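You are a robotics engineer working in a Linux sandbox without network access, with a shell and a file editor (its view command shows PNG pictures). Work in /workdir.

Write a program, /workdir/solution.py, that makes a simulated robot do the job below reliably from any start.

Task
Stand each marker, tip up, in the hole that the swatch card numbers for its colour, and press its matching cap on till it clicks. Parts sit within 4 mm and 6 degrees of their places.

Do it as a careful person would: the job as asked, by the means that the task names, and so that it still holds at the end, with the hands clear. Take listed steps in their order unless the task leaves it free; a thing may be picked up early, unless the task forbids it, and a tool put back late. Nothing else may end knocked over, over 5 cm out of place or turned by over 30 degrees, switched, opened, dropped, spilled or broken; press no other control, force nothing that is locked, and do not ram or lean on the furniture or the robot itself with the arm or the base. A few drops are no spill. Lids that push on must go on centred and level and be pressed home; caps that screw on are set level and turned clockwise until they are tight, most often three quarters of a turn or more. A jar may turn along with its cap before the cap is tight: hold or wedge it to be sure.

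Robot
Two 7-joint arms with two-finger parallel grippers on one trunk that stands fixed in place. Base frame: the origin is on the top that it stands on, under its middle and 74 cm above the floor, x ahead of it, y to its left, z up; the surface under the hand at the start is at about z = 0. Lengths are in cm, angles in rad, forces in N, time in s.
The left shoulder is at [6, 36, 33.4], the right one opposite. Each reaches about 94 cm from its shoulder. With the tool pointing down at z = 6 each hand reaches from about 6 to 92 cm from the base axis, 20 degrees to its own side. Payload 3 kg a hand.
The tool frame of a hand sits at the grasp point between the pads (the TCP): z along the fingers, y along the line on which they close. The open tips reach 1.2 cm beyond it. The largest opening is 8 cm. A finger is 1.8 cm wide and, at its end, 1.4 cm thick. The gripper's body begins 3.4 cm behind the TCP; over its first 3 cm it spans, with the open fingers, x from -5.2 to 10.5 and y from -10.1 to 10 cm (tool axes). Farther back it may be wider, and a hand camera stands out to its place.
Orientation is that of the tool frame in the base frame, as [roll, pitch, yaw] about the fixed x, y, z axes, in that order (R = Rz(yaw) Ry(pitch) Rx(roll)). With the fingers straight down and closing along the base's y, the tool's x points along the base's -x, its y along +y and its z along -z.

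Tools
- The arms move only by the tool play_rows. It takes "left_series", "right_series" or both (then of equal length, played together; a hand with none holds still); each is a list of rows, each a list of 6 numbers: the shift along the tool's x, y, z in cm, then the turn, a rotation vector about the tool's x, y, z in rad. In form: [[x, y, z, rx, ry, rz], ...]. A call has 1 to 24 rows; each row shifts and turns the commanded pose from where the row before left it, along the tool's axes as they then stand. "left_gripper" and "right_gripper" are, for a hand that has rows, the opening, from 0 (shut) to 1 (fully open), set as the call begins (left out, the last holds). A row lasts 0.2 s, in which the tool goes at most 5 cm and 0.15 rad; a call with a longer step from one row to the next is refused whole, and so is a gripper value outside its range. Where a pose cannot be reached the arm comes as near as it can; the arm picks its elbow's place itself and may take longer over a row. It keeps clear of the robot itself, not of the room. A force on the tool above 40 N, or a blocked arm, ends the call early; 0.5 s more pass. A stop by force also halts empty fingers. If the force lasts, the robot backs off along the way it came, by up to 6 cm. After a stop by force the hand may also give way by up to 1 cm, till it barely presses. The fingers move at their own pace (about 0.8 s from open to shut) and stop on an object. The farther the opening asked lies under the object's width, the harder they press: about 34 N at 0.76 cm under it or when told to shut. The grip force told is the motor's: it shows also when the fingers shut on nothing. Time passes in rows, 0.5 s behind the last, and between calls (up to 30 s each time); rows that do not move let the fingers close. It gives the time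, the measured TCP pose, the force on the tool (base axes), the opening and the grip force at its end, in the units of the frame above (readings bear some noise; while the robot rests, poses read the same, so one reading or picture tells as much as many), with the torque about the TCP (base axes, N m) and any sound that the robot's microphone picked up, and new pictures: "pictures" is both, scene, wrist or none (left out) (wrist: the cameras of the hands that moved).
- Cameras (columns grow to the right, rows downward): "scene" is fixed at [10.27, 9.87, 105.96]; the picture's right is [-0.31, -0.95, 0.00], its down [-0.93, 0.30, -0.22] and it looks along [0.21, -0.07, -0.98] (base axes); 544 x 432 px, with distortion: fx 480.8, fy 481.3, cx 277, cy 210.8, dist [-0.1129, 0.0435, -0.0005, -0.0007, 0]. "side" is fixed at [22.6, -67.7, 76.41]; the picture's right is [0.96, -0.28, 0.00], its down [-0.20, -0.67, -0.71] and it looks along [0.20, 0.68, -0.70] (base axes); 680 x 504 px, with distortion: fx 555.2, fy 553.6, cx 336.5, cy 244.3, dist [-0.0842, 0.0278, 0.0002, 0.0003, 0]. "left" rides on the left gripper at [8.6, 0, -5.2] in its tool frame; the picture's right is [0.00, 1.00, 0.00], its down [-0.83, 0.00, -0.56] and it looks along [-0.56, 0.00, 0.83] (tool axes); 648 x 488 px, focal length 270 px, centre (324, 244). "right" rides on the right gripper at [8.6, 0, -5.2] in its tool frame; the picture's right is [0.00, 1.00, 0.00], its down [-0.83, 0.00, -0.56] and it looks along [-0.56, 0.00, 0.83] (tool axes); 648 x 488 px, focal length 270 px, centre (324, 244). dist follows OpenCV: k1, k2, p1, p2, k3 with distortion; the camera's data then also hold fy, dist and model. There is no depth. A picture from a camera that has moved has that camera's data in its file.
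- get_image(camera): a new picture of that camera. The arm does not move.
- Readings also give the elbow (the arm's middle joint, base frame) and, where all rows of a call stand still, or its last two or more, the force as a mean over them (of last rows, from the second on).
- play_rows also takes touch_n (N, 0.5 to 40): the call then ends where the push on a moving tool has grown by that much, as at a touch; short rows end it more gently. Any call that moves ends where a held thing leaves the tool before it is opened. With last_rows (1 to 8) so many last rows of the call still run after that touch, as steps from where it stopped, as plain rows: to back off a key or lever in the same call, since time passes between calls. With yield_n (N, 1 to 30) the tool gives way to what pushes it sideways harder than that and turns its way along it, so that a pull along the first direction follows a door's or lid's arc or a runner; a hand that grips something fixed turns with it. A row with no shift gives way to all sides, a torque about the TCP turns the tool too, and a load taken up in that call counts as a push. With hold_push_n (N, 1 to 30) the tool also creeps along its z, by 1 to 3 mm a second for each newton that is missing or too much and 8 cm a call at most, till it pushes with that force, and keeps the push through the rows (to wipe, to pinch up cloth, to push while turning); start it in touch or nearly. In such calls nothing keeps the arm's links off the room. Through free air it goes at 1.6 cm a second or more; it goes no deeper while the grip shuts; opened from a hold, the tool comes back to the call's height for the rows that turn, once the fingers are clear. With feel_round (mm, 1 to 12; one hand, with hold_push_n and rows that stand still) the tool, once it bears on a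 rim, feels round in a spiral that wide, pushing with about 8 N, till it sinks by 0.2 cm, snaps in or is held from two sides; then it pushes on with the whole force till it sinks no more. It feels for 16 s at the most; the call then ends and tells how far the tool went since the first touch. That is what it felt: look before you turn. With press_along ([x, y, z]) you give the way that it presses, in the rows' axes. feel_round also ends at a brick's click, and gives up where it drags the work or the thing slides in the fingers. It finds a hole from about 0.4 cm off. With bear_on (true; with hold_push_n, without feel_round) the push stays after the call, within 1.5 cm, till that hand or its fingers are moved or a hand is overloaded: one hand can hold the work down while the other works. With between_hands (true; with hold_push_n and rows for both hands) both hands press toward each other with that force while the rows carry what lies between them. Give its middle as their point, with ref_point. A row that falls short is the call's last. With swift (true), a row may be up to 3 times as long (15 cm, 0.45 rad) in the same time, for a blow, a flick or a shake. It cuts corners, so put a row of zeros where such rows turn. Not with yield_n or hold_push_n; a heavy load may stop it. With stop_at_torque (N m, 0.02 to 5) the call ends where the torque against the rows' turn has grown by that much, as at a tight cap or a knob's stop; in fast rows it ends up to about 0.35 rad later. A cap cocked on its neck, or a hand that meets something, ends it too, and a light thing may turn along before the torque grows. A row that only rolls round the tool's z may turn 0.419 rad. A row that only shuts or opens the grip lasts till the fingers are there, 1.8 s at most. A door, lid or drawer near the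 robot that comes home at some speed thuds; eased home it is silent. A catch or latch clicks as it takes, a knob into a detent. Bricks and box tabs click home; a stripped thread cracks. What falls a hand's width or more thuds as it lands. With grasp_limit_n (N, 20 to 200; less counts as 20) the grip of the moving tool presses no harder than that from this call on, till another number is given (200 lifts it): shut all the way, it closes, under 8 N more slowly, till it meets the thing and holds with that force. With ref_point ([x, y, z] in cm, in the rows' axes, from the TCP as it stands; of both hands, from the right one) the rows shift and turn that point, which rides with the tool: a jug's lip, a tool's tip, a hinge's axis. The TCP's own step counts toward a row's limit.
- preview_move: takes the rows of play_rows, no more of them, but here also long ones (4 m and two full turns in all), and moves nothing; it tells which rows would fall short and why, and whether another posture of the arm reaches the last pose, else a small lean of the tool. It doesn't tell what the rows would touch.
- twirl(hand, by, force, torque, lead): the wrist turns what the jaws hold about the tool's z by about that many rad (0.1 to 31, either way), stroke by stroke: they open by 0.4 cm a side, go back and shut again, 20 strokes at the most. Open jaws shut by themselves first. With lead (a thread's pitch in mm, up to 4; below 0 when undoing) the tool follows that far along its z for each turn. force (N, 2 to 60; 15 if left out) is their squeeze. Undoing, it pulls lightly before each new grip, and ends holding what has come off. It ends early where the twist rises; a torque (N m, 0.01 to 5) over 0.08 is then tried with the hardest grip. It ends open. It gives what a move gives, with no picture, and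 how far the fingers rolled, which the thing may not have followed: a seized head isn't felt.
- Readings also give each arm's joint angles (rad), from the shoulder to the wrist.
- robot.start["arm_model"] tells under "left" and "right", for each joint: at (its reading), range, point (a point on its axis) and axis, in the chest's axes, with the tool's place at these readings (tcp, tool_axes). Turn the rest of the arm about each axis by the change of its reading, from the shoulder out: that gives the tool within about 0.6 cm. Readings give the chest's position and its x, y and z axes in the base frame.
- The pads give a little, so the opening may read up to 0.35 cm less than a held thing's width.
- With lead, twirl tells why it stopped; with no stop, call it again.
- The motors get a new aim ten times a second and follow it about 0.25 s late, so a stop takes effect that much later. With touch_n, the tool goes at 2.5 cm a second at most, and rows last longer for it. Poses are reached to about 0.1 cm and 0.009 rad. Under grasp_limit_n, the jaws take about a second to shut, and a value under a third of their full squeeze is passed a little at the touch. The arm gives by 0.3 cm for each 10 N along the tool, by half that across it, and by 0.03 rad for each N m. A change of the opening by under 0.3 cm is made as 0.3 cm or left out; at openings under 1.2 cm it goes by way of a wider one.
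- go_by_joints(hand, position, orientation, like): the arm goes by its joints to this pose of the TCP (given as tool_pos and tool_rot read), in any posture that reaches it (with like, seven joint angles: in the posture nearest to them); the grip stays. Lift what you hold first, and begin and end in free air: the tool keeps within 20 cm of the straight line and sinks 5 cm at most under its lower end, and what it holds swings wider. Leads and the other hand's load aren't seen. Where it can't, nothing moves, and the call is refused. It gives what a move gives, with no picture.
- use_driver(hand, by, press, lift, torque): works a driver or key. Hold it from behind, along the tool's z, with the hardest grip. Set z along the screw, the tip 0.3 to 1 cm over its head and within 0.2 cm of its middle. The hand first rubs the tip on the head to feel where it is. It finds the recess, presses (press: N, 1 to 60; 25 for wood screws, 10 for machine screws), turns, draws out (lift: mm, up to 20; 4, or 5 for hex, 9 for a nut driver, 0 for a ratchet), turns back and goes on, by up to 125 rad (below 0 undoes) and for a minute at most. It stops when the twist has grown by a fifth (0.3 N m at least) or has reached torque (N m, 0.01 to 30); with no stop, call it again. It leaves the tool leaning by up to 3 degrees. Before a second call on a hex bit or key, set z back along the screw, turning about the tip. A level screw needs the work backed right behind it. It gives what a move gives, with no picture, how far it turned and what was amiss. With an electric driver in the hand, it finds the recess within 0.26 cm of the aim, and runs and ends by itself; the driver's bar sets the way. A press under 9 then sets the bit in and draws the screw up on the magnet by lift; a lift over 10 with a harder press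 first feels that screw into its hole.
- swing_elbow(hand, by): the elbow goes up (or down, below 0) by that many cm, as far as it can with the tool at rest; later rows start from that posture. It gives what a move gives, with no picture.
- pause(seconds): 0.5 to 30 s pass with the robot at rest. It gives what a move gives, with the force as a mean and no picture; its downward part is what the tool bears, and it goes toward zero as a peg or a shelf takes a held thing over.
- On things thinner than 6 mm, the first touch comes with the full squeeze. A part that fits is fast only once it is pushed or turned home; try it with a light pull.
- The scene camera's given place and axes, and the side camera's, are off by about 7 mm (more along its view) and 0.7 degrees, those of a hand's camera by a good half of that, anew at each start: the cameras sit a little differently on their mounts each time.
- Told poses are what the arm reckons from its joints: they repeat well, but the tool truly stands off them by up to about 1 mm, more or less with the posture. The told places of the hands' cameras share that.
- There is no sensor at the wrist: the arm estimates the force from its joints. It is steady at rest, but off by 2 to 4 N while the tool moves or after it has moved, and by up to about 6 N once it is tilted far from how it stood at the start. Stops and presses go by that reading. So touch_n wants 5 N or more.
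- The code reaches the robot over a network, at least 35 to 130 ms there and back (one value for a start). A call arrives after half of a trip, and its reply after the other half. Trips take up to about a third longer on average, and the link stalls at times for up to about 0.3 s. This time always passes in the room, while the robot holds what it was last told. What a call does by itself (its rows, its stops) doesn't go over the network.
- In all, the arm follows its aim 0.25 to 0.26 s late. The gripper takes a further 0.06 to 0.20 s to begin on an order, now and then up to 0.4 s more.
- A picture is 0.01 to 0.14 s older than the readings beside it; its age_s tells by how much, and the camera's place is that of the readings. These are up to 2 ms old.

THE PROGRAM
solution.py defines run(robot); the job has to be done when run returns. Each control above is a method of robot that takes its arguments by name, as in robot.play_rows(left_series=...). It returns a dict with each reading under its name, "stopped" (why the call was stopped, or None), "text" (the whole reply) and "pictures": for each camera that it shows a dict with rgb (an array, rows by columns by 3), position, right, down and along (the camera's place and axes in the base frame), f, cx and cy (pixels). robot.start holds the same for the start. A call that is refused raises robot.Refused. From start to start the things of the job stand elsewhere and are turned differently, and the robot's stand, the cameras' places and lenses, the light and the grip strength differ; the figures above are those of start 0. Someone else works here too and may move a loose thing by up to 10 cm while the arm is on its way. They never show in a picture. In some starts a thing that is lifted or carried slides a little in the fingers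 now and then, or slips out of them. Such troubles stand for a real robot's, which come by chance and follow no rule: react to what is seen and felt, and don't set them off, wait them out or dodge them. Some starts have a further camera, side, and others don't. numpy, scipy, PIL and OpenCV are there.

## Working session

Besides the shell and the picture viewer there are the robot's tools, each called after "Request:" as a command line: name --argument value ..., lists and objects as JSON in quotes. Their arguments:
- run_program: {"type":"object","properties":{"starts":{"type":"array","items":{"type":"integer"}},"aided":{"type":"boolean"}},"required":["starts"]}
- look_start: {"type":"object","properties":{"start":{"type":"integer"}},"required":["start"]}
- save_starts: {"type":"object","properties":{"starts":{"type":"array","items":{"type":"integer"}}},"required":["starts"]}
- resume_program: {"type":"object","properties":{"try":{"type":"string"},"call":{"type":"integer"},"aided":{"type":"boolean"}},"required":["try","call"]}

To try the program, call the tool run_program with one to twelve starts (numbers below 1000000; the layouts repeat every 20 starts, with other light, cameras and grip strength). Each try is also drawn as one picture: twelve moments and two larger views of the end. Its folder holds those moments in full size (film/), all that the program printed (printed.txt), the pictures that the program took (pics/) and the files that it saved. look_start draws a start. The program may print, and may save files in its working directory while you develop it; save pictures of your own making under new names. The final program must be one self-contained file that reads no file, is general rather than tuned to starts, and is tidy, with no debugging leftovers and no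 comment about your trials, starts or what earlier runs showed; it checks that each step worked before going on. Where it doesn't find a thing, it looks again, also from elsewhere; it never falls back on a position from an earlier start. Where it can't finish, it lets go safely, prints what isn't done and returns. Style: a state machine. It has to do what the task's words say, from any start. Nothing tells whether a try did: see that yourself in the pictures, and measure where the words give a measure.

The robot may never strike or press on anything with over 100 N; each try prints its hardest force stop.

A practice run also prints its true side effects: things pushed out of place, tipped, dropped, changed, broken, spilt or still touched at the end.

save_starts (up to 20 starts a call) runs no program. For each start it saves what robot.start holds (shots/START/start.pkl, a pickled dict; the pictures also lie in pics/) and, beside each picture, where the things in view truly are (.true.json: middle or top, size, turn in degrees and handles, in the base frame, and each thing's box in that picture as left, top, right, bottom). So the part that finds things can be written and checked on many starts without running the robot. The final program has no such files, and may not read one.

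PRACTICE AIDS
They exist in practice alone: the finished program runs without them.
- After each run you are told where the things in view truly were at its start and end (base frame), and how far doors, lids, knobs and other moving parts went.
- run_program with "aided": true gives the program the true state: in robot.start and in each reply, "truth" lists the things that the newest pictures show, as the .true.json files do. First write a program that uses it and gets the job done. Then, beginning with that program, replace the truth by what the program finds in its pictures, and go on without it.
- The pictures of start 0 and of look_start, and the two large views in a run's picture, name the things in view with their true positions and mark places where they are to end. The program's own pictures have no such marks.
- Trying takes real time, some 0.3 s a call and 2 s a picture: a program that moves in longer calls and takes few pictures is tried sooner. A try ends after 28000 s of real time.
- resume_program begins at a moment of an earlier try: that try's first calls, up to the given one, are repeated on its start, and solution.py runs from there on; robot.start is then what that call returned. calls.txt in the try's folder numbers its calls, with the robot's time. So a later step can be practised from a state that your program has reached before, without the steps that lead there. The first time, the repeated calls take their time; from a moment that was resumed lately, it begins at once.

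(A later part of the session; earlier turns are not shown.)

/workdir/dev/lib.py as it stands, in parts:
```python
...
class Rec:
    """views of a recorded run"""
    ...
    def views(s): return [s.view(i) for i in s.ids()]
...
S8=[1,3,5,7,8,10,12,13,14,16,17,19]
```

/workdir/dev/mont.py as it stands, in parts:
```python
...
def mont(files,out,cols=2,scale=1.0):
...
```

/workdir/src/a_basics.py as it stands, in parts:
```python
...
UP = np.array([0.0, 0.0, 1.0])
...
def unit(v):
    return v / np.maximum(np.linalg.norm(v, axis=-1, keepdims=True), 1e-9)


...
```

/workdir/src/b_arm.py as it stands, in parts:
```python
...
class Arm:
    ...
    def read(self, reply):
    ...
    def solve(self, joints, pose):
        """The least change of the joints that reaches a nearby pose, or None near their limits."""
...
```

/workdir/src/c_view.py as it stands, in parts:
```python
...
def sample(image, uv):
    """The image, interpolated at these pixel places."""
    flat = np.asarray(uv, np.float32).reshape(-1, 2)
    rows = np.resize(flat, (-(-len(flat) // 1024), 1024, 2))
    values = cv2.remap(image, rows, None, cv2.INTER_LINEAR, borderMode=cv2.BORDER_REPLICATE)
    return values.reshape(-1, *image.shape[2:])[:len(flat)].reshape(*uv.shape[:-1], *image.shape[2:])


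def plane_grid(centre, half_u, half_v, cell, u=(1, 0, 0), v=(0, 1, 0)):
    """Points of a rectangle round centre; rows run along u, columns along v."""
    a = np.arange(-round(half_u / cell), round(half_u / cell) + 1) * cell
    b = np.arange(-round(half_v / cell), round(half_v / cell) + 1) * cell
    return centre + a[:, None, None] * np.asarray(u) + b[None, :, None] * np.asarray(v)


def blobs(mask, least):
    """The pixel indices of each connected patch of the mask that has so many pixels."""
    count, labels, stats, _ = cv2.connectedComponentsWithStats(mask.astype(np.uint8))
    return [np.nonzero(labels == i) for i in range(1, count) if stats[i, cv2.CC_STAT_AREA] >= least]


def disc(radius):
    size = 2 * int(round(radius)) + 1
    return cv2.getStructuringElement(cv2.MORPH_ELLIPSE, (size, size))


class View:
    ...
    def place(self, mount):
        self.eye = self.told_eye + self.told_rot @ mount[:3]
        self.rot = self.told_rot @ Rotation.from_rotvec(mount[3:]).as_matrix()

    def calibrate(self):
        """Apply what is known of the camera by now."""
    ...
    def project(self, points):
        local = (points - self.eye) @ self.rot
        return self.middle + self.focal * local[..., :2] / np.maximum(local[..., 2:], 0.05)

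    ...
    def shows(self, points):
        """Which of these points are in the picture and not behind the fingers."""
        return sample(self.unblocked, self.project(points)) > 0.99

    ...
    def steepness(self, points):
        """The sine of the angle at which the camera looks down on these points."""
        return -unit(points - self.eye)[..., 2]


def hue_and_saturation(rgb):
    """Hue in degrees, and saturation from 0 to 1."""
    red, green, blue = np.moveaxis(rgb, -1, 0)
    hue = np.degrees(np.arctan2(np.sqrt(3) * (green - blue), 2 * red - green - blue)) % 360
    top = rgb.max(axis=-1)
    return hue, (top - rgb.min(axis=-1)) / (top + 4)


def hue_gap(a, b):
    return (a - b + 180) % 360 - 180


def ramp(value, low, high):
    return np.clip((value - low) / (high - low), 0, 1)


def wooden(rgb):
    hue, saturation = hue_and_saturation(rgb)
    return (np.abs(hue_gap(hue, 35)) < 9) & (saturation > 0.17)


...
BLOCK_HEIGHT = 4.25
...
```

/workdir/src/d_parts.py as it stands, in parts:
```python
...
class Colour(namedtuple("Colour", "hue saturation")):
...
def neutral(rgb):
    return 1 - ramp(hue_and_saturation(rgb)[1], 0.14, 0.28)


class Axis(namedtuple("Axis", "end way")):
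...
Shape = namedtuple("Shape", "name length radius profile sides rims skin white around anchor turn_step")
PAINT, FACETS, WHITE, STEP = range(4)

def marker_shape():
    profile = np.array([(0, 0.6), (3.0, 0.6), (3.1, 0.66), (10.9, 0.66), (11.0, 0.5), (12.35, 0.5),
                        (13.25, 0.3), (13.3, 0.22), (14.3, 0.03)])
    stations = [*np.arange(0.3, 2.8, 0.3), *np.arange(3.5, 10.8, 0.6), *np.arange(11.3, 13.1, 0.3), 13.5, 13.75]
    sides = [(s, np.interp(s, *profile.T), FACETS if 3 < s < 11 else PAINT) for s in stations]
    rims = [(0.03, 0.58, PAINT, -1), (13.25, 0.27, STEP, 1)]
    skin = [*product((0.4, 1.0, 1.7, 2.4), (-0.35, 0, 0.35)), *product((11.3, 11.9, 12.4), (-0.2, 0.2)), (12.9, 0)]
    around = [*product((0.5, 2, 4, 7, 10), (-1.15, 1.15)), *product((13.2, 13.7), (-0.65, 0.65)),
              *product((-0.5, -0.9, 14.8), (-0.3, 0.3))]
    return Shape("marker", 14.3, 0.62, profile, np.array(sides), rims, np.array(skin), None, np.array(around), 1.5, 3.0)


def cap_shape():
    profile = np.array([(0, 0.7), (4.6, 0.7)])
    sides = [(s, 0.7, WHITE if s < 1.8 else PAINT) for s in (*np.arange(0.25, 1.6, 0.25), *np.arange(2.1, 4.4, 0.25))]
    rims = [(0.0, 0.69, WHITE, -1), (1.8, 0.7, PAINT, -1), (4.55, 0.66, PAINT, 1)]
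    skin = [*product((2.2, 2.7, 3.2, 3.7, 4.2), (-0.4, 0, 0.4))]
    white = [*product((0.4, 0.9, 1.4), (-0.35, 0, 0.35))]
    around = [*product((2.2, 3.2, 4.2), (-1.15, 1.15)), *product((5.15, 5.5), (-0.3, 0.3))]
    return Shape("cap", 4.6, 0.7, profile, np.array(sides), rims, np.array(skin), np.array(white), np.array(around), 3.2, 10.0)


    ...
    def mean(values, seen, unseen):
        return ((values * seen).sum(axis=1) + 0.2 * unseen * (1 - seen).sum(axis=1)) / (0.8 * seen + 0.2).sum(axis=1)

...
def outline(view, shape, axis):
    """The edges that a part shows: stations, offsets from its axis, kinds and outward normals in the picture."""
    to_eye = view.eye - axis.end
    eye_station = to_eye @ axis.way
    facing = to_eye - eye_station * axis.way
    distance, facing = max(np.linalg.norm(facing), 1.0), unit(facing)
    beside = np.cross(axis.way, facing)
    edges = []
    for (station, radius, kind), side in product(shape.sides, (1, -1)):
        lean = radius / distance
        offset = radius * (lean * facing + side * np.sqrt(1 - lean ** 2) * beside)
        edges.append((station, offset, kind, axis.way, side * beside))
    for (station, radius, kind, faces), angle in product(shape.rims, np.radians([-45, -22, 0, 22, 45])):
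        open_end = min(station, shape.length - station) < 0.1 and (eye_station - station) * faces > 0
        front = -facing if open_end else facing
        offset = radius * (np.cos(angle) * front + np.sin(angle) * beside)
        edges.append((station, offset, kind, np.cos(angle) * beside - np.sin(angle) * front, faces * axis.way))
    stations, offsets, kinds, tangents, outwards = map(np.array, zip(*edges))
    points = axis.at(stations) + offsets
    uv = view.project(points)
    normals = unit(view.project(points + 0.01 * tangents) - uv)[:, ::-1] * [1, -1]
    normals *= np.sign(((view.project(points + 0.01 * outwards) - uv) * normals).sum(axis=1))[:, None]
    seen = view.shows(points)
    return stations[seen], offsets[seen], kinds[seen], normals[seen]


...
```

```bash
cd /workdir; cat dev/lib.py dev/rec.py dev/s1.py dev/v1.py dev/v3.py dev/v5.py dev/mont.py
```

```text
import glob,pickle,sys,os,time
import numpy as np, cv2
np.set_printoptions(precision=2,suppress=True,linewidth=200)
for _f in sorted(glob.glob('/workdir/src/[a-z]_*.py')): exec(compile(open(_f).read(),_f,'exec'))
sys.path.insert(0,'/workdir/dev'); from mont import mont
NAMES='teal blue green yellow orange red pink violet'.split()
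class Rec:
    """views of a recorded run"""
    def __init__(s,d):
        s.d=d; s.log=pickle.load(open(d+'/log.pkl','rb')); s.start=s.log[0][2]
        s.arms={n:Arm(s,n) for n in('left','right')}
    def file(s,i):
        fs=sorted((f for f in glob.glob(s.d+'/pics/*.png') if not os.path.basename(f).startswith('000_')),key=lambda f:int(os.path.basename(f).split('_')[0]))
        return fs[s.ids().index(i)]
    def get_image(s,camera):
        p=dict(s.log[s.i][2]['pictures'][camera]); p['rgb']=cv2.imread(s.file(s.i))[...,::-1].copy()
        return {'pictures':{camera:p}}
    def view(s,i):
        a=s.arms[s.log[i][1]['camera']]; j=i
        while a.name+'_tool_pos' not in s.log[j][2]: j-=1
        a.read(s.log[j][2]); s.i=i; v=View(a); v.i=i; v.truth=s.log[i][2].get('truth'); return v
    def ids(s): return [i for i,l in enumerate(s.log) if l[0]=='get_image']
    def views(s): return [s.view(i) for i in s.ids()]
def bgr(a): return np.clip(a[...,::-1],0,255).astype(np.uint8).copy()
S8=[1,3,5,7,8,10,12,13,14,16,17,19]

# ---- practice only: records every call
import pickle as _pickle, time as _time, traceback as _tb
class _Recorder:
    def __init__(s, robot):
        s._r=robot; s.Refused=robot.Refused; s.start=robot.start; s.log=[('start',{},s._slim(robot.start))]; s.truth=robot.start.get('truth')
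    def _slim(s,rep):
        d=dict(rep); d['pictures']={c:{k:v for k,v in p.items() if k!='rgb'} for c,p in rep.get('pictures',{}).items()}
        return d
    def __getattr__(s,name):
        f=getattr(s._r,name)
        def call(**kw):
            try: rep=f(**kw)
            except s.Refused as e:
                s.log.append((name,kw,{'refused':str(e)})); print('REFUSED',name,e); raise
            s.log.append((name,kw,s._slim(rep)))
            if rep.get('truth') is not None: s.truth=rep['truth']
            return rep
        return call
_run=run
def run(robot):
    r=_Recorder(robot); t=_time.time(); c=_time.process_time()
    try: _run(r)
    except Exception: print(_tb.format_exc())
    finally:
        _pickle.dump(r.log,open('log.pkl','wb')); print('calls',len(r.log),'wall',round(_time.time()-t),'cpu',round(_time.process_time()-c))
def run(robot):
    L,R=Arm(robot,'left'),Arm(robot,'right')
    T=[t for t in robot.start['truth'] if t['name']=='broad marker']
    J=np.array([np.mean([t['centre'][0] for t in T])+0.67,(max(t['centre'][1] for t in T)+min(t['centre'][1] for t in T))/2,5.3]); print('J',J)
    def home(a): return Pose(np.array([38,a.side*42,32.]),a.mirrored(100),0.)
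    def go(a,p,z=None,**k):
        z=max(a.pose.pos[2],p.pos[2]) if z is None else z
        q=a.joints; at=a.pose; cs=[a.pose.at_height(z),p.at_height(z),p]
        for c in cs:
            for pp in at.line_to(c,4,0.125):
                q=a.solve(q,pp) if q is not None else None
            at=c
        ok=a.move(*cs,**k)
        print(a.name,ok,np.round(p.pos,1),p.az,p.tilt,'err',np.round(a.pos-p.pos,2),np.round(turn_between(p.rot,a.rot),3),'q',a.joints,'dq',None if q is None else np.abs(q-a.joints).max().round(3))
    for a in (L,R): go(a,home(a),z=38)
    for a in (L,R):
        s=a.side; q0=a.joints
        V=[camera_pose([44,0,42],180,30)] if s>0 else []
        V+=[camera_pose([J[0]+5,J[1]+s*8,36],180,-22),camera_pose([J[0]+7,J[1]+s*24,30],180,20),
            viewing_pose(J,180,38,19,5),viewing_pose(J,a.mirrored(90),34,20,8),viewing_pose(J,a.mirrored(30),-15,19,8),
            viewing_pose(J,a.mirrored(0),-50,18,32)]
        for v in V: go(a,v); a.picture()
        go(a,home(a))
        try:
            rep=robot.go_by_joints(hand=a.name,position=[float(v) for v in a.pos],orientation=[float(v) for v in Rotation.from_matrix(a.rot).as_euler('xyz')],like=[float(v) for v in q0+np.array([0.3,0,0.3*-s,0,0,0,0])])
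            a.read(rep); a.adopt_reading(); print('by joints',q0,a.joints,a.pos,rep['t'],rep['stopped'])
        except robot.Refused as e: print(e)
exec(open('/workdir/dev/lib.py').read())
out={}
for s in S8:
    r=Rec(f'runs/008_start{s}'); V=r.views(); t=time.time()
    H=find_holes(V[0])
    if H is None: print(s,'no holes'); continue
    H2=calibrate_cameras(V,H)
    sp=[spot_holes(v,H2,0.4) for v in V]
    res=[np.sqrt(np.mean([(v.project(H2[i])-uv)**2 for i,uv in p.items()])) if p else 0 for v,p in zip(V,sp)]
    T=[t['centre'] for t in r.start['truth'] if t['name']=='broad marker']
    print(s,round(time.time()-t,1),H2.mean(0)-np.mean(T,0),[len(p) for p in sp],np.array(res))
    for a in r.arms.values(): print('     ',a.mount[:3],np.degrees(a.mount[3:6]))
    out[s]=(H2,{n:a.mount for n,a in r.arms.items()})
pickle.dump(out,open('dev/cal8.pkl','wb'))
exec(open('/workdir/dev/lib.py').read())
cal=pickle.load(open('dev/cal8.pkl','rb'))
COL=[Colour(h%360,s) for h,s in zip((-177,-133,109,52,22,1,-21,-84),(.76,.72,.65,.85,.83,.76,.48,.61))]
def load(s):
    r=Rec(f'runs/008_start{s}'); H,m=cal[s]
    for n,a in r.arms.items(): a.mount=m[n]
    V=r.views(); J=H.mean(0); G=plane_grid(J+[9,0,-4.2],2,12,0.3)
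    for a in r.arms.values():
        g=np.median([np.median(v.colours(G[v.shows(G)]),0) for v in V if v.arm is a and v.shows(G).mean()>.3],0); a.gains=g.mean()/g
    for v in V: v.calibrate()
    return r,V,H
def tru(t,shape):
    w=direction(t['yaw']+(90. if shape is CAP else -90.)); return Axis(np.array(t['centre'])-w*shape.length/2,w)
if __name__=='__main__':
  E=[]
  for s in S8:
    r,V,H=load(s); J=H.mean(0); T=r.start['truth']; t0=time.time()
    for shape,TT in((MARKER,T[:8]),(CAP,T[8:])):
        o=[]
        for k,t in enumerate(TT):
            G=plane_grid(J+[6,0,-3.2],17,44,0.35).reshape(-1,3); G=G[G[:,0]<J[0]+21.5+3*(abs(G[:,1]-J[1])>22)+4*(abs(G[:,1]-J[1])>24)]
            c=[search_picture(v,shape,COL[k],G) for v in (V[0],V[2],V[8])]
            sc,ax=max(c,key=lambda c:c[0])
            if ax is None: o.append('none'); continue
            vs=[v for v in V if v.shows(ax.at(np.array([0,shape.length]))).all() and v.steepness(ax.end)>0.6]
            ax,sup=fit_outline(vs,shape,COL[k],ax,[(0,UP,2,1),(shape.length,UP,2,1)],0.7)
            g=tru(t,shape); e=ax.at(shape.length/2)-g.at(shape.length/2); an=hue_gap(heading_of(ax.way),heading_of(g.way))
            E.append((shape is CAP,*e,an,np.degrees(ax.way[2]),sc,sup))
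            if np.abs(e).max()>0.3 or abs(an)>10 or sc<0.5 or sup<0.6: print(s,shape.name,NAMES[k],'score %.2f sup %.2f'%(sc,sup),len(vs),e,round(an),t['centre'],t['yaw'],t['tilt'])
  E=np.array(E); print(time.time()-t0)
  for c in(0,1): X=E[E[:,0]==c,1:]; print(np.median(X,0),1.48*np.median(np.abs(X-np.median(X,0)),0),X[:,-2:].min(0))
exec(open('/workdir/dev/v3.py').read().split("if __name__")[0])
ims=[];A=[]
for s in S8:
    r,V,H=load(s); T=r.start['truth']; J=H.mean(0)
    for k in (1,5):
        g=tru(T[k],MARKER); g=Axis(np.array([J[0]-0.62-7.15,*g.end[1:]]),g.way)
        for v in V:
            d=np.linalg.norm(v.eye-g.at(7.))
            if d>30 or not v.shows(g.at(np.array([0,14.3]))).all() or v.steepness(g.end)<0.4: continue
            st,off,ki,no=outline(v,MARKER,g); uv=v.project(g.at(st)+off); f,w=trace_edges(v,COL[k],uv,no,ki,6)
            def ax(i):
                P=g.at(st[i])+off[i]; sc=(v.project(P+0.01*g.way)-v.project(P))@no[i]/0.01; return ((f[i]-uv[i])@no[i])/sc
            i0=np.nonzero(st==0.03)[0]; i1=np.nonzero(st==13.25)[0]
            if len(i0)==5 and len(i1)==5:
                e=v.eye-g.end; D=np.linalg.norm(e[1:])
                A.append((round(np.degrees(np.arctan2(e[0],D))/5)*5,ax(i0[2]),(ax(i0[0])+ax(i0[4]))/2,ax(i1[2])))
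A=np.array(A)
for a in np.unique(A[:,0]): X=A[A[:,0]==a]; print(a,len(X),np.median(X[:,1:],0),X[:,1:].std(0))
# close-ups
log=pickle.load(open('runs/006_start0/log.pkl','rb')); e0=np.load('dev/e0.npy')
class FA:
    mount=e0; gains=np.ones(3); name='left'
def mk(d):
    a=FA(); a.picture=lambda:d; st=d['state']; a.pos=np.array(st['left_tool_pos']); a.rot=Rotation.from_euler('xyz',st['left_tool_rot']).as_matrix(); a.width=st['left_width']; return View(a)
for i in (0,1,2):
    v=mk(log[i]); print(v.eye)
    G=plane_grid(np.array([31.6,14.95,2.5]),1.2,8,0.01,u=(0,1,0),v=(1,0,0)); im=bgr(v.colours(G)*1.4)
    for s in range(-8,9): 
        x=int(800+(s-0.15)*100); cv2.line(im,(x,0),(x,25),(0,255,255)); cv2.putText(im,str(s+7),(x+2,20),0,.5,(0,255,255))
    ims.append(im)
cv2.imwrite('dev/m1.png',np.vstack(ims))
import sys, cv2, numpy as np
def mont(files,out,cols=2,scale=1.0):
    ims=[cv2.imread(f) if isinstance(f,str) else f for f in files]
    h=max(i.shape[0] for i in ims); w=max(i.shape[1] for i in ims)
    ims=[cv2.copyMakeBorder(i,0,h-i.shape[0],0,w-i.shape[1],cv2.BORDER_CONSTANT) for i in ims]
    for i,f in zip(ims,files):
        if isinstance(f,str): cv2.putText(i,f.split('/')[-1],(5,15),0,0.5,(0,255,255),1)
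    while len(ims)%cols: ims.append(np.zeros_like(ims[0]))
    m=np.vstack([np.hstack(ims[i:i+cols]) for i in range(0,len(ims),cols)])
    if scale!=1: m=cv2.resize(m,None,fx=scale,fy=scale,interpolation=cv2.INTER_AREA if scale<1 else cv2.INTER_CUBIC)
    cv2.imwrite(out,m)
if __name__=='__main__':
    mont(sys.argv[4:],sys.argv[1],int(sys.argv[2]),float(sys.argv[3]))
```

```bash
cd /workdir; ls runs/008_start3/pics | head -40; python3 dev/mont.py dev/m1.png 3 0.9 runs/008_start3/pics/00[1-9]_*.png; ls shots/0 shots/0/pics
```

```text
000_left.json
000_left.png
000_right.json
000_right.png
000_scene.json
000_scene.png
000_side.json
000_side.png
005_left.json
005_left.png
008_left.json
008_left.png
010_left.json
010_left.png
013_left.json
013_left.png
015_left.json
015_left.png
018_left.json
018_left.png
020_left.json
020_left.png
026_right.json
026_right.png
028_right.json
028_right.png
031_right.json
031_right.png
033_right.json
033_right.png
036_right.json
036_right.png
038_right.json
038_right.png
shots/0:
pics
start.pkl

shots/0/pics:
000_left.json
000_left.png
000_left.true.json
000_right.json
000_right.png
000_right.true.json
000_scene.json
000_scene.png
000_scene.true.json
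000_side.json
000_side.png
000_side.true.json
```

View /workdir/start0/pics/000_side.png

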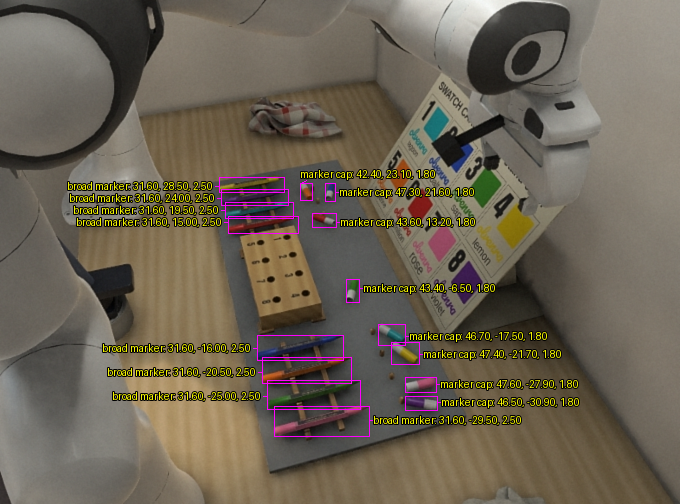

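View /workdir/dev/scenes0.png

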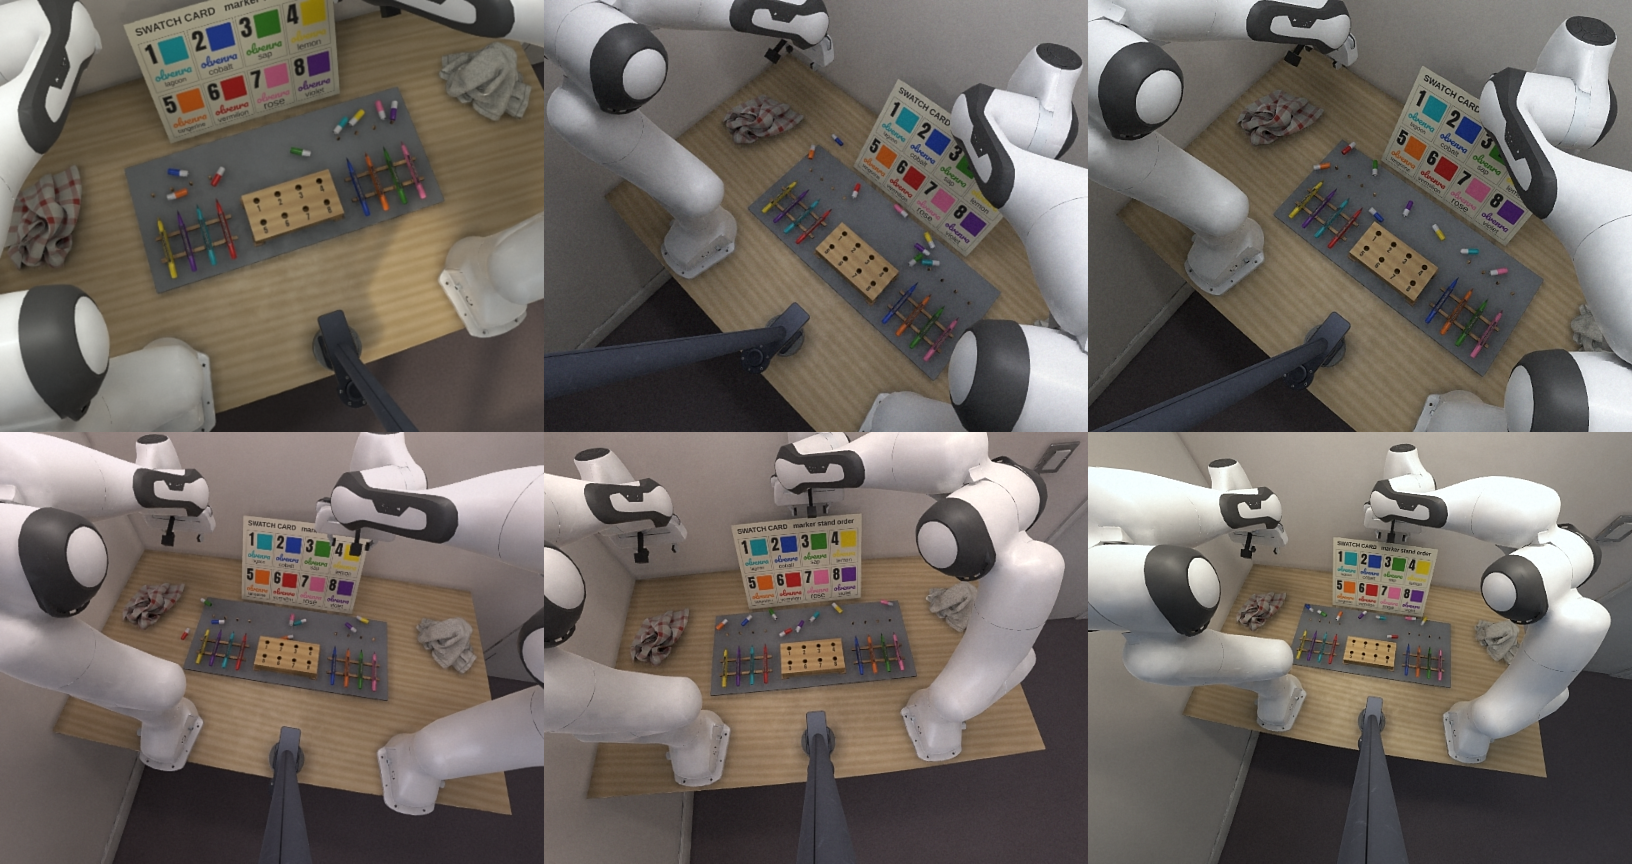

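```bash
cd /workdir; python3 dev/mont.py dev/m1.png 3 0.9 runs/008_start3/pics/0{05,08,10,13,26,28}_*.png
```

```text
(no output)
```

View /workdir/dev/m1.png

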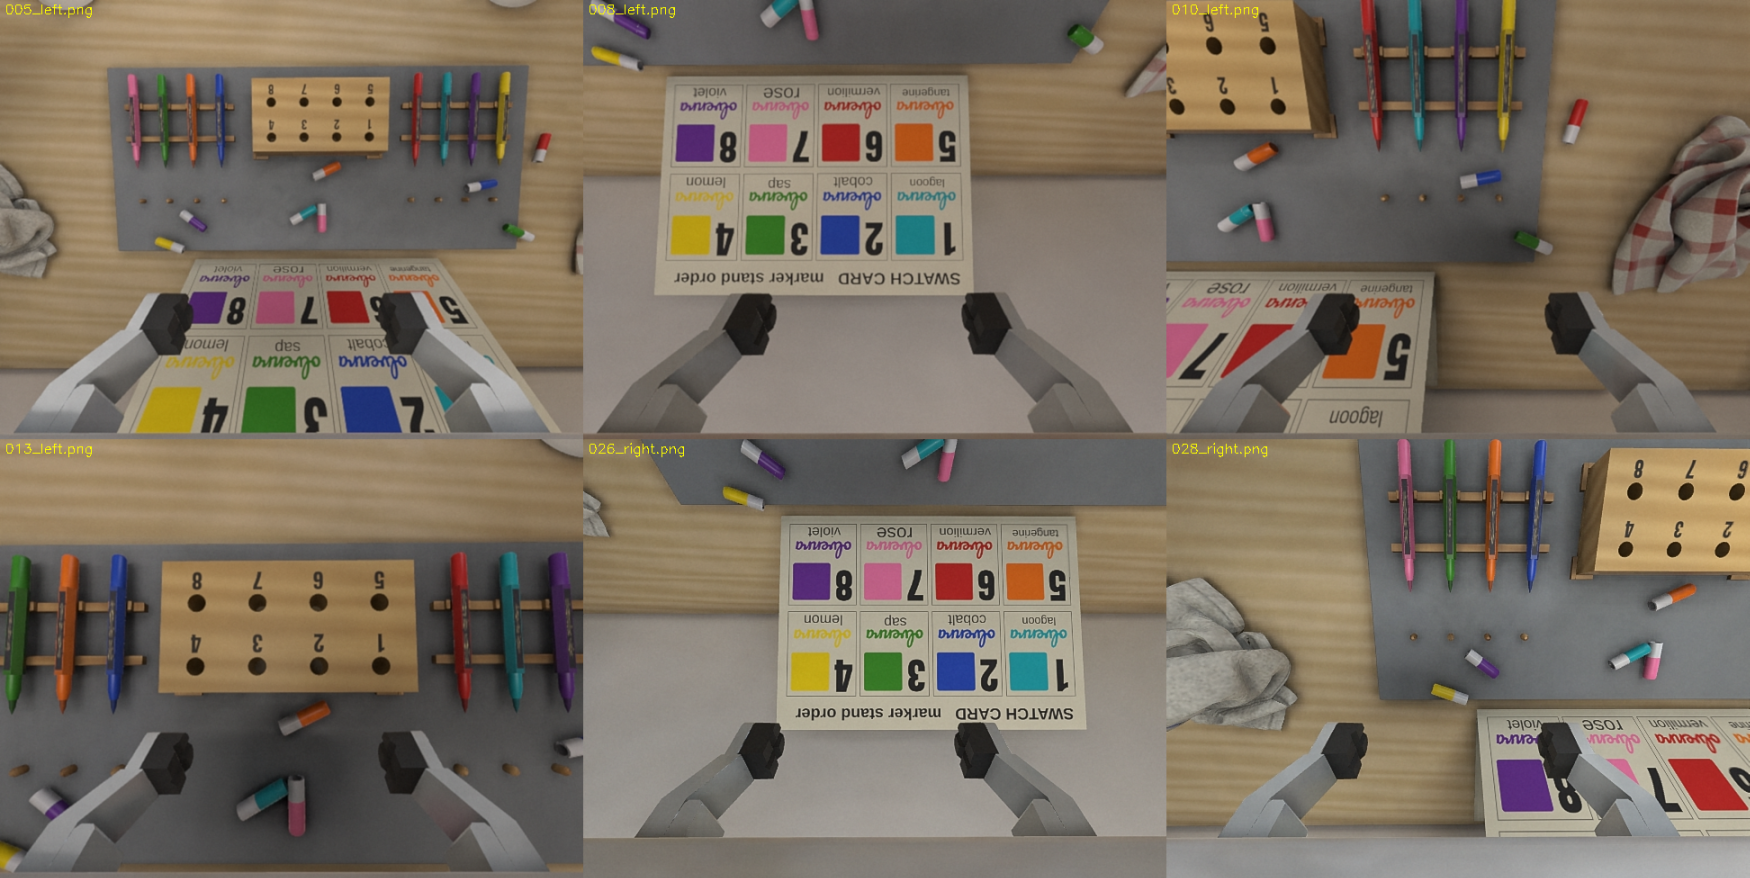

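```bash
cd /workdir; python3 - <<'E'
import re
p='src/d_parts.py'; s=open(p).read()
old=s[s.index("def marker_shape():"):s.index("def cap_shape():")]
new='''def marker_shape():
    profile = np.array([(0, 0.5), (0.15, 0.6), (3.0, 0.6), (3.1, 0.66), (10.9, 0.66), (11.0, 0.49), (12.25, 0.49),
                        (13.1, 0.32), (13.15, 0.25), (14.3, 0.05)])
    stations = [*np.arange(0.4, 2.9, 0.3), *np.arange(3.5, 10.8, 0.6), *np.arange(11.3, 13.0, 0.3), 13.45, 13.75]
    sides = [(s, np.interp(s, *profile.T), FACETS if 3 < s < 11 else PAINT) for s in stations]
    rims = [(0.13, 0.58, PAINT, -1), (13.1, 0.29, STEP, 1)]
    skin = [*product((0.4, 1.0, 1.7, 2.4), (-0.35, 0, 0.35)), *product((11.3, 11.9, 12.4), (-0.2, 0.2)), (12.9, 0)]
    around = [*product((0.5, 2, 4, 7, 10), (-1.15, 1.15)), *product((13.2, 13.7), (-0.65, 0.65)),
              *product((-0.5, -0.9, 14.8), (-0.3, 0.3))]
    return Shape("marker", 14.3, 0.62, profile, np.array(sides), rims, np.array(skin), None, np.array(around), 1.5, 3.0)


'''
s=s.replace(old,new).replace("min(station, shape.length - station) < 0.1 and","min(station, shape.length - station) < 0.2 and")
open(p,'w').write(s)
E
sed -i 's/            ax,sup=fit_outline(vs,shape,COL\[k\],ax,\[(0,UP,2,1),(shape.length,UP,2,1)\],0.7)/            ax,sup=max((fit_outline(vs,shape,COL[k],a,[(0,UP,2,1),(shape.length,UP,2,1)],0.7) for a in ([ax] if shape is CAP else [ax,Axis(ax.at(14.0),-ax.way)])),key=lambda f:f[1])/' dev/v3.py; time python3 dev/v3.py
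```

```text
1 marker yellow score 1.00 sup 0.81 1 [-0.13  0.41 -0.4 ] 1 [26.6, 28.5, 2.5] 90.0 90
1 marker pink score 0.99 sup 0.81 1 [-0.23 -0.39 -0.5 ] -2 [26.6, -29.5, 2.5] 90.0 90
1 marker violet score 0.98 sup 0.65 3 [-1.09 -0.1   0.27] 179 [26.6, 24.0, 2.5] 90.0 90
1 cap teal score 1.00 sup 0.98 3 [-0.03 -0.    0.01] 180 [40.5, -15.1, 1.8] -142.0 90
1 cap blue score 0.72 sup 0.32 7 [-20.65 -46.79   1.94] -93 [52.8, 30.4, 0.7] 173.0 90
1 cap green score 1.00 sup 0.96 4 [ 0.07 -0.03  0.  ] 179 [38.4, -11.7, 1.8] 82.0 90
3 marker yellow score 1.00 sup 0.87 1 [-0.1   0.39 -0.42] 2 [31.6, 33.5, 2.5] 90.0 90
3 cap blue score 1.00 sup 0.90 2 [-0.05 -0.05  0.53] -2 [41.8, 31.3, 1.8] 11.0 90
3 cap red score 0.99 sup 0.94 2 [0.03 0.06 0.02] -179 [35.5, 41.8, 0.7] -105.0 90
5 marker yellow score 1.00 sup 0.87 1 [-0.16  0.5  -0.47] 2 [26.6, 33.5, 2.5] 90.0 90
7 marker pink score 0.98 sup 0.94 1 [-0.16 -0.48 -0.49] -4 [31.6, -39.5, 2.5] 90.0 90
8 marker yellow score 1.00 sup 0.82 1 [-0.21  0.36 -0.46] 1 [26.6, 28.5, 2.5] 90.0 90
8 marker pink score 1.00 sup 0.87 1 [-0.15 -0.32 -0.54] -1 [26.6, -29.5, 2.5] 90.0 90
8 cap orange score 0.99 sup 0.92 3 [-0.01 -0.05 -0.02] -179 [43.2, 36.6, 0.7] -30.0 90
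10 marker pink score 0.99 sup 0.83 1 [-0.45 -0.74 -0.63] -3 [26.7, -39.5, 2.5] 90.0 90
10 cap blue score 1.00 sup 0.97 2 [-0.09 -0.05  0.03] 179 [30.3, 22.7, 1.8] -14.0 90
12 marker yellow score 1.00 sup 0.96 1 [-0.16  0.48 -0.46] 2 [31.6, 33.5, 2.5] 90.0 90
12 marker pink score 1.00 sup 0.83 1 [-0.21 -0.23 -0.45] -2 [31.7, -24.5, 2.5] 90.0 90
12 cap yellow score 1.00 sup 0.90 4 [ 0.09  0.   -0.08] -11 [51.0, -15.3, 1.8] -101.0 90
13 marker yellow score 1.00 sup 0.86 1 [-0.13  0.39 -0.48] 1 [26.6, 23.5, 2.5] 90.0 90
13 marker pink score 1.00 sup 0.88 1 [-0.37 -0.5  -0.58] -2 [26.7, -34.5, 2.5] 90.0 90
14 marker pink score 0.97 sup 0.82 1 [-0.23 -0.42 -0.45] -2 [26.6, -29.5, 2.5] 90.0 90
14 cap green score 0.66 sup 0.34 3 [-24.81 -63.7    1.21] -135 [44.6, 38.2, 0.7] 43.0 90
16 marker yellow score 1.00 sup 0.97 1 [-0.18  0.47 -0.56] 2 [26.6, 28.5, 2.5] 90.0 90
16 marker pink score 1.00 sup 0.90 1 [-0.2  -0.5  -0.57] -2 [26.6, -29.5, 2.5] 90.0 90
16 cap orange score 0.99 sup 0.93 2 [ 0.11  0.11 -0.06] 180 [39.5, 35.8, 0.7] 111.0 90
17 marker pink score 1.00 sup 0.89 1 [-0.11 -0.43 -0.55] -2 [31.6, -34.5, 2.5] 90.0 90
17 cap orange score 1.00 sup 0.91 2 [-0.08 -0.22  0.37] -173 [33.8, 30.6, 1.3] 14.0 76
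19 cap green score 0.80 sup 0.95 2 [ 0.12 -0.17  0.37] 180 [29.6, 30.7, 0.7] 109.0 90
8.142060041427612
[-0.04 -0.   -0.06 -0.17 -0.05  0.99  0.8 ] [0.07 0.09 0.1  0.38 0.52 0.02 0.04] [0.83 0.65]
[ 0.01  0.    0.01 -0.19 -1.38  1.    0.95] [0.06 0.05 0.07 0.77 1.57 0.   0.03] [0.66 0.32]
real	1m42.839s
user	2m0.363s
sys	0m1.169s
```

```bash
cd /workdir; cat > src/e_scene.py <<'E'


# ---------------------------------------------------------------- the swatch card

Card = namedtuple("Card", "colours holes middle right up half_width half_height")


def balance_colours(views, holes):
    """Set each camera's gains so that the mat round the block looks grey."""
    around = plane_grid(holes.mean(axis=0) - BLOCK_HEIGHT * UP, 12, 16, 0.4).reshape(-1, 3)
    for arm in dict.fromkeys(view.arm for view in views):
        raw = np.concatenate([sample(view.raw, view.project(around[view.shows(around)]))
                              for view in views if view.arm is arm])
        grey = np.median(raw, axis=0)
        for limit in (0.3, 0.15, 0.08):
            grey = np.median(raw[hue_and_saturation(raw * arm.gains)[1] < max(limit, 0.3 * (limit == 0.3))], axis=0)
            arm.gains = grey.mean() / grey
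    for view in views:
        view.calibrate()


def spot_swatches(view):
    """The solid squares of colour in a picture: (colour, middle pixel), or None unless there is one a hole."""
    hue, saturation = hue_and_saturation(view.rgb)
    vivid = (saturation > 0.33) & ~(wooden(view.rgb) & (saturation < 0.6)) & (view.unblocked > 0)
    swatches = []
    for rows, columns in blobs(cv2.morphologyEx(vivid.astype(np.uint8), cv2.MORPH_OPEN, np.ones((19, 19))), 600):
        pixels = np.column_stack([columns, rows]).astype(np.float32)
        sides = cv2.minAreaRect(pixels)[1]
        if len(pixels) > 0.8 * np.prod(sides) and max(sides) < 1.6 * min(sides):
            colour = hue_and_saturation(np.median(view.rgb[rows, columns], axis=0))
            swatches.append((Colour(*map(float, colour)), pixels.mean(axis=0)))
    return swatches if len(swatches) == HOLE_COUNT else None


def meeting_point(eyes, rays):
    across = np.eye(3) - rays[:, :, None] * rays[:, None, :]
    return np.linalg.solve(across.sum(axis=0), np.einsum("nij,nj->i", across, eyes))


def glyph(view, middle, down, right, half_height, half_width):
    """The tallest dark figure in an upright window, scaled to a set size and contrast; or None."""
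    grid = plane_grid(middle, half_height, half_width, half_height / 40, down, right)
    if not view.shows(grid).all():
        return None
    light = view.colours(grid).max(axis=-1)
    paper, ink = np.quantile(light, [0.7, 0.03])
    dark = ramp(light, paper, ink)
    figures = blobs(dark > 0.5, 60)
    if ink > 0.75 * paper or not figures:
        return None
    rows, columns = max(figures, key=lambda figure: np.ptp(figure[0]))
    scale = 32 / (np.ptp(rows) + 1)
    column = (columns.min() + columns.max()) / 2
    figure = np.zeros(dark.shape, np.uint8)
    figure[rows, columns] = 1
    warp = np.array([[scale, 0, 16 - scale * column], [0, scale, 4 - scale * rows.min()]])
    patch = cv2.warpAffine(dark * cv2.dilate(figure, disc(2)), warp, (32, 40))
    patch = cv2.GaussianBlur(patch, (0, 0), 1.0).ravel()
    return unit(patch - patch.mean())


def hole_glyphs(views, holes):
    """The number written beside each hole, on the side that it is read from; or None."""
    along = unit(holes[HOLE_COUNT // 2 - 1] - holes[0])
    down = np.cross(along, UP) * np.sign(np.cross(along, UP) @ -holes[0])
    glyphs = []
    for hole in holes:
        middle = hole + 1.95 * down
        sharpest = sorted(views, key=lambda view: np.linalg.norm(view.eye - hole) / view.steepness(hole))[:4]
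        seen = [glyph(view, middle, down, np.cross(UP, down), 1.1, 0.9) for view in sharpest]
        seen = [g for g in seen if g is not None]
        if not seen:
            return None
        glyphs.append(unit(np.mean(seen, axis=0)))
    return np.array(glyphs)


def read_card(card_views, views, holes):
    """Each swatch's colour and the hole that bears the same number, and where the card stands; or None."""
    sightings = [(view, spot_swatches(view)) for view in card_views]
    sightings = [(view, swatches) for view, swatches in sightings if swatches]
    numbers = hole_glyphs(views, holes)
    if len(sightings) < 2 or numbers is None:
        return None
    colours, middles = [], []
    for colour, _ in sightings[0][1]:
        same = [min(swatches, key=lambda s: abs(hue_gap(s[0].hue, colour.hue))) for _, swatches in sightings]
        rays = np.array([view.rays(pixel) for (view, _), (_, pixel) in zip(sightings, same)])
        middles.append(meeting_point(np.array([view.eye for view, _ in sightings]), rays))
        colours.append(Colour(colour.hue + np.mean([hue_gap(c.hue, colour.hue) for c, _ in same]),
                              np.mean([c.saturation for c, _ in same])))
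    middles = np.array(middles)
    middle = middles.mean(axis=0)
    normal = np.linalg.svd(middles - middle)[2][2]
    normal *= np.sign(normal @ (card_views[0].eye - middle))
    right = unit(np.cross(UP, normal))
    up = np.cross(normal, right)
    gaps = np.linalg.norm(middles[:, None] - middles, axis=-1)
    pitch = gaps[gaps > 0].min()
    fit = np.zeros((HOLE_COUNT, HOLE_COUNT))
    for (view, _), (i, swatch) in product(sightings, enumerate(middles)):
        number = glyph(view, swatch - 0.42 * pitch * right, -up, right, 0.32 * pitch, 0.16 * pitch)
        if number is not None:
            fit[i] += numbers @ number / len(sightings)
    swatch_order, hole_order = linear_sum_assignment(-fit)
    if np.abs((middles - middle) @ normal).max() > 1 or fit[swatch_order, hole_order].min() < 0.4:
        return None
    return Card(colours, hole_order, middle - 0.15 * pitch * right, right, up,
                np.abs((middles - middle) @ right).max() + 0.65 * pitch, np.abs((middles - middle) @ up).max() + pitch)


def on_card(card, view, points):
    """Which of these points the view sees against the card, or would see behind it."""
    normal, rays = np.cross(card.right, card.up), points - view.eye
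    reach = ((card.middle - view.eye) @ normal) / np.minimum(rays @ normal, -1e-6)
    hits = view.eye + rays * reach[..., None] - card.middle
    return (np.abs(hits @ card.right) < card.half_width) & (np.abs(hits @ card.up) < card.half_height) & (
        hits[..., 2] + card.middle[2] > 0)
E
cat > dev/v6.py <<'E'
exec(open('/workdir/dev/lib.py').read())
cal=pickle.load(open('dev/cal8.pkl','rb'))
def load(s):
    r=Rec(f'runs/008_start{s}'); H,m=cal[s]
    for n,a in r.arms.items(): a.mount=m[n]
    V=r.views(); balance_colours(V,H)
    return r,V,H
if __name__=='__main__':
  for s in S8:
    r,V,H=load(s); t=time.time()
    C=read_card([V[1],V[7]],V,H)
    if C is None: print(s,'none',[spot_swatches(V[i]) is None for i in(1,7)],hole_glyphs(V,H) is None); continue
    J=H.mean(0)
    num=lambda h:(0 if h[0]>J[0] else 4)+1+int(round((7.2-(h[1]-J[1]))/4.8))
    o=sorted((num(H[h]),round(c.hue),round(c.saturation,2)) for c,h in zip(C.colours,C.holes))
    print(s,[x[1] for x in o],C.middle-J*[1,1,0],C.up,round(C.half_width,1),round(C.half_height,1),[a.gains for a in r.arms.values()])
E
python3 dev/v6.py
```

```text
Traceback (most recent call last):
  File "/workdir/dev/v6.py", line 10, in <module>
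    r,V,H=load(s); t=time.time()
          ~~~~^^^
  File "/workdir/dev/v6.py", line 6, in load
    V=r.views(); balance_colours(V,H)
                 ~~~~~~~~~~~~~~~^^^^^
  File "/workdir/src/e_scene.py", line 12, in balance_colours
    raw = np.concatenate([sample(view.raw, view.project(around[view.shows(around)]))
                          ~~~~~~^^^^^^^^^^^^^^^^^^^^^^^^^^^^^^^^^^^^^^^^^^^^^^^^^^^^
  File "/workdir/src/c_view.py", line 20, in sample
    values = cv2.remap(image, rows, None, cv2.INTER_LINEAR, borderMode=cv2.BORDER_REPLICATE)
cv2.error: OpenCV(4.12.0) /io/opencv/modules/imgproc/src/imgwarp.cpp:1703: error: (-215:Assertion failed) !_map1.empty() in function 'remap'
```

```bash
cd /workdir; python3 - <<'E'
p='src/c_view.py'; s=open(p).read()
s=s.replace("rows = np.resize(flat, (-(-len(flat) // 1024), 1024, 2))","rows = np.resize(flat, (len(flat) // 1024 + 1, 1024, 2))")
open(p,'w').write(s)
p='src/e_scene.py'; s=open(p).read()
old=s[s.index("def balance_colours"):s.index("def spot_swatches")]
new='''def balance_colours(views, holes):
    """Set each camera's gains so that the mat beyond the block looks grey."""
    mat = plane_grid(holes.mean(axis=0) + [12, 0, -BLOCK_HEIGHT], 4, 12, 0.4).reshape(-1, 3)
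    for arm in dict.fromkeys(view.arm for view in views):
        seen = [sample(view.raw, view.project(mat[view.shows(mat)])) for view in views if view.arm is arm]
        shares = np.concatenate(seen) + 1
        arm.gains = 1 / np.median(shares / shares.mean(axis=1, keepdims=True), axis=0)
    for view in views:
        view.calibrate()


'''
s=s.replace(old,new); open(p,'w').write(s)
E
python3 dev/v6.py
```

```text
1 [183, 227, 109, 52, 23, 1, 340, 276] [29.94 -0.07 14.21] [ 0.5  -0.    0.87] 21.5 16.3 [array([1.03, 1.01, 0.96], dtype=float32), array([1.03, 1.01, 0.96], dtype=float32)]
3 [183, 228, 108, 52, 22, 1, 339, 276] [29.8  -0.05 14.37] [ 0.5  -0.    0.87] 21.4 16.2 [array([0.99, 1.  , 1.01], dtype=float32), array([1.02, 0.99, 0.99], dtype=float32)]
5 [183, 228, 108, 52, 23, 1, 338, 276] [29.77 -0.1  14.29] [ 0.5  -0.    0.87] 21.4 16.2 [array([0.99, 1.  , 1.01], dtype=float32), array([0.97, 1.01, 1.03], dtype=float32)]
7 [183, 228, 107, 54, 25, 1, 336, 276] [30.55 -0.26 14.24] [ 0.5  -0.01  0.87] 21.5 16.3 [array([0.96, 1.  , 1.04], dtype=float32), array([0.99, 0.99, 1.02], dtype=float32)]
8 [183, 228, 108, 52, 22, 1, 339, 276] [30.2  -0.   14.37] [ 0.5  -0.01  0.87] 21.4 16.2 [array([0.98, 1.01, 1.01], dtype=float32), array([1., 1., 1.], dtype=float32)]
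10 [183, 228, 109, 52, 23, 1, 339, 275] [29.94 -0.05 14.18] [ 0.5  -0.    0.87] 21.5 16.4 [array([1.02, 1.02, 0.96], dtype=float32), array([1.  , 1.02, 0.99], dtype=float32)]
12 [183, 228, 108, 52, 22, 1, 339, 275] [30.22  0.42 14.28] [0.5  0.   0.87] 21.4 16.2 [array([1.01, 1.01, 0.99], dtype=float32), array([1.03, 1.  , 0.97], dtype=float32)]
13 [183, 228, 108, 52, 22, 1, 339, 276] [29.96 -0.12 14.14] [0.5  0.   0.86] 21.7 16.4 [array([0.99, 1.02, 0.99], dtype=float32), array([1.  , 1.02, 0.98], dtype=float32)]
14 [183, 228, 109, 52, 22, 1, 340, 276] [30.51 -0.87 14.29] [ 0.5  -0.01  0.86] 21.4 16.3 [array([1.02, 1.02, 0.97], dtype=float32), array([1.05, 1.01, 0.94], dtype=float32)]
16 [183, 228, 108, 51, 22, 1, 339, 276] [30.31  0.34 14.39] [0.5  0.01 0.87] 21.5 16.3 [array([0.99, 1.  , 1.01], dtype=float32), array([1.01, 1.  , 1.  ], dtype=float32)]
17 [183, 228, 108, 52, 23, 1, 340, 276] [29.84  0.   14.23] [ 0.5  -0.    0.87] 21.5 16.3 [array([0.98, 1.01, 1.01], dtype=float32), array([0.96, 1.01, 1.03], dtype=float32)]
19 [183, 228, 108, 51, 22, 1, 342, 278] [29.82 -0.04 14.27] [ 0.5  -0.    0.87] 21.5 16.3 [array([1.01, 1.01, 0.98], dtype=float32), array([1.02, 1.01, 0.97], dtype=float32)]
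```

```bash
cd /workdir; cat >> src/e_scene.py <<'E'


# ---------------------------------------------------------------- the work place

PEG_HEIGHT = 1.3
RAIL_HEIGHT = 0.8
CLUTTER_HEIGHT = 6.0
ROOM_BESIDE_MAT = 26.0


def agreed(views, grid, test, least_steepness=0.5):
    """Where test(view, rgb) holds in some view and fails in none. It gives 1, 0 or 0.5 for cannot tell."""
    some, none = np.zeros(grid.shape[:-1], bool), np.ones(grid.shape[:-1], bool)
    for view in views:
        seen = view.shows(grid) & (view.steepness(grid) > least_steepness)
        verdict = test(view, view.colours(grid))
        some |= seen & (verdict > 0.75)
        none &= ~seen | (verdict > 0.25)
    return (some & none).astype(np.uint8)


def columns(tops, floor, spacing):
    """Points that fill the space from these tops down to the floor."""
    levels = np.arange(0, tops[:, 2].max(initial=0) - floor, spacing)
    points = (tops[:, None] - levels[:, None] * UP).reshape(-1, 3)
    return points[points[:, 2] > floor]


class Workplace:
    """What stays where it is: table, mat, block, rails, pegs, card and whatever lies beside the mat."""

    def __init__(self, views, holes, card):
        self.holes, self.card = holes, card
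        self.middle = holes.mean(axis=0)
        self.mat_z = self.middle[2] - BLOCK_HEIGHT
        self.table_z = self.mat_z - MAT_THICKNESS
        self.find_mat(views)
        self.points = np.zeros((0, 3))

    def level(self, z, cell):
        """A level grid over the whole work place."""
        return plane_grid(np.array([self.middle[0] + 4, self.middle[1], z]), 30, 58, cell)

    def find_mat(self, views):
        grid = self.level(self.mat_z, 0.25)
        votes = sum(view.shows(grid) * ~on_card(self.card, view, grid) * view.steepness(grid).clip(0) ** 4
                    * (neutral(view.colours(grid)) - 0.5) for view in views)
        grey = cv2.morphologyEx((votes > 0).astype(np.uint8), cv2.MORPH_OPEN, disc(4))
        near = np.linalg.norm(grid - self.middle, axis=-1) < 16
        patch = max(blobs(grey, 1), key=lambda blob: near[blob].sum())
        self.mat_axes = np.array([np.cross(unit(self.holes[3] - self.holes[0]), UP), unit(self.holes[3] - self.holes[0])])
        spread = grid[patch] @ self.mat_axes.T
        self.mat_low, self.mat_high = np.quantile(spread, 0.002, axis=0), np.quantile(spread, 0.998, axis=0)

    def beyond_mat(self, points):
        """How far these points are outside the mat's edge; below 0 inside."""
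        spread = points @ self.mat_axes.T
        return np.maximum(self.mat_low - spread, spread - self.mat_high).max(axis=-1)

    def floor(self, points, margin=0.0):
        return np.where(self.beyond_mat(points) < margin, self.mat_z, self.table_z)

    def map_fixtures(self, views):
        """Gather points on everything fixed that a hand could run into."""
        def plain_wood(view, rgb):
            saturation = hue_and_saturation(rgb)[1]
            return np.where(wooden(rgb) & (saturation < 0.62), 1.0, np.where(saturation > 0.3, 0.5, 0.0))

        grid = self.level(self.middle[2], 0.2)
        wood = cv2.morphologyEx(agreed(views, grid, plain_wood), cv2.MORPH_OPEN, disc(5))
        near = np.linalg.norm(grid - self.middle, axis=-1) < 6
        spread = grid[max(blobs(wood, 1), key=lambda blob: near[blob].sum())] @ self.mat_axes.T
        centre = self.middle @ self.mat_axes.T
        self.block = (spread, centre)
        return wood
E
cat > dev/v7.py <<'E'
exec(open('/workdir/dev/v6.py').read().split("if __name__")[0])
ims=[]
for s in S8[:6]:
    r,V,H=load(s); C=read_card([V[1],V[7]],V,H); t=time.time()
    W=Workplace(V,H,C); print(s,W.mat_low-W.middle@W.mat_axes.T,W.mat_high-W.middle@W.mat_axes.T,time.time()-t)
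    def plain_wood(view, rgb):
        saturation = hue_and_saturation(rgb)[1]
        return np.where(wooden(rgb) & (saturation < 0.62), 1.0, np.where(saturation > 0.3, 0.5, 0.0))
    def other(view,rgb): return 1.0-wooden(rgb)
    g=W.level(W.mat_z+.7,0.2); a=agreed(V,g,plain_wood,0.55); b=agreed(V,W.level(5.3,.2),plain_wood); c=agreed(V,W.level(1.5,.2),other)
    im=bgr(V[0].colours(g)); ims+=[im,np.dstack([c*120,b*120,a*255]).astype(np.uint8)]
mont(ims,'dev/m1.png',2,1.0)
E
python3 dev/v7.py
```

```text
1 [ -9.28 -33.75] [20.27 34.01] 0.5724494457244873
3 [ -9.26 -33.75] [20.26 34.  ] 0.5539255142211914
5 [ -8.9  -33.75] [20.25 34.02] 0.6329562664031982
7 [-20.28 -34.  ] [ 9.03 34.  ] 0.5405240058898926
8 [-20.25 -33.75] [ 9.23 33.77] 0.5294678211212158
10 [ -9.25 -33.75] [20.25 34.  ] 0.5552067756652832
```

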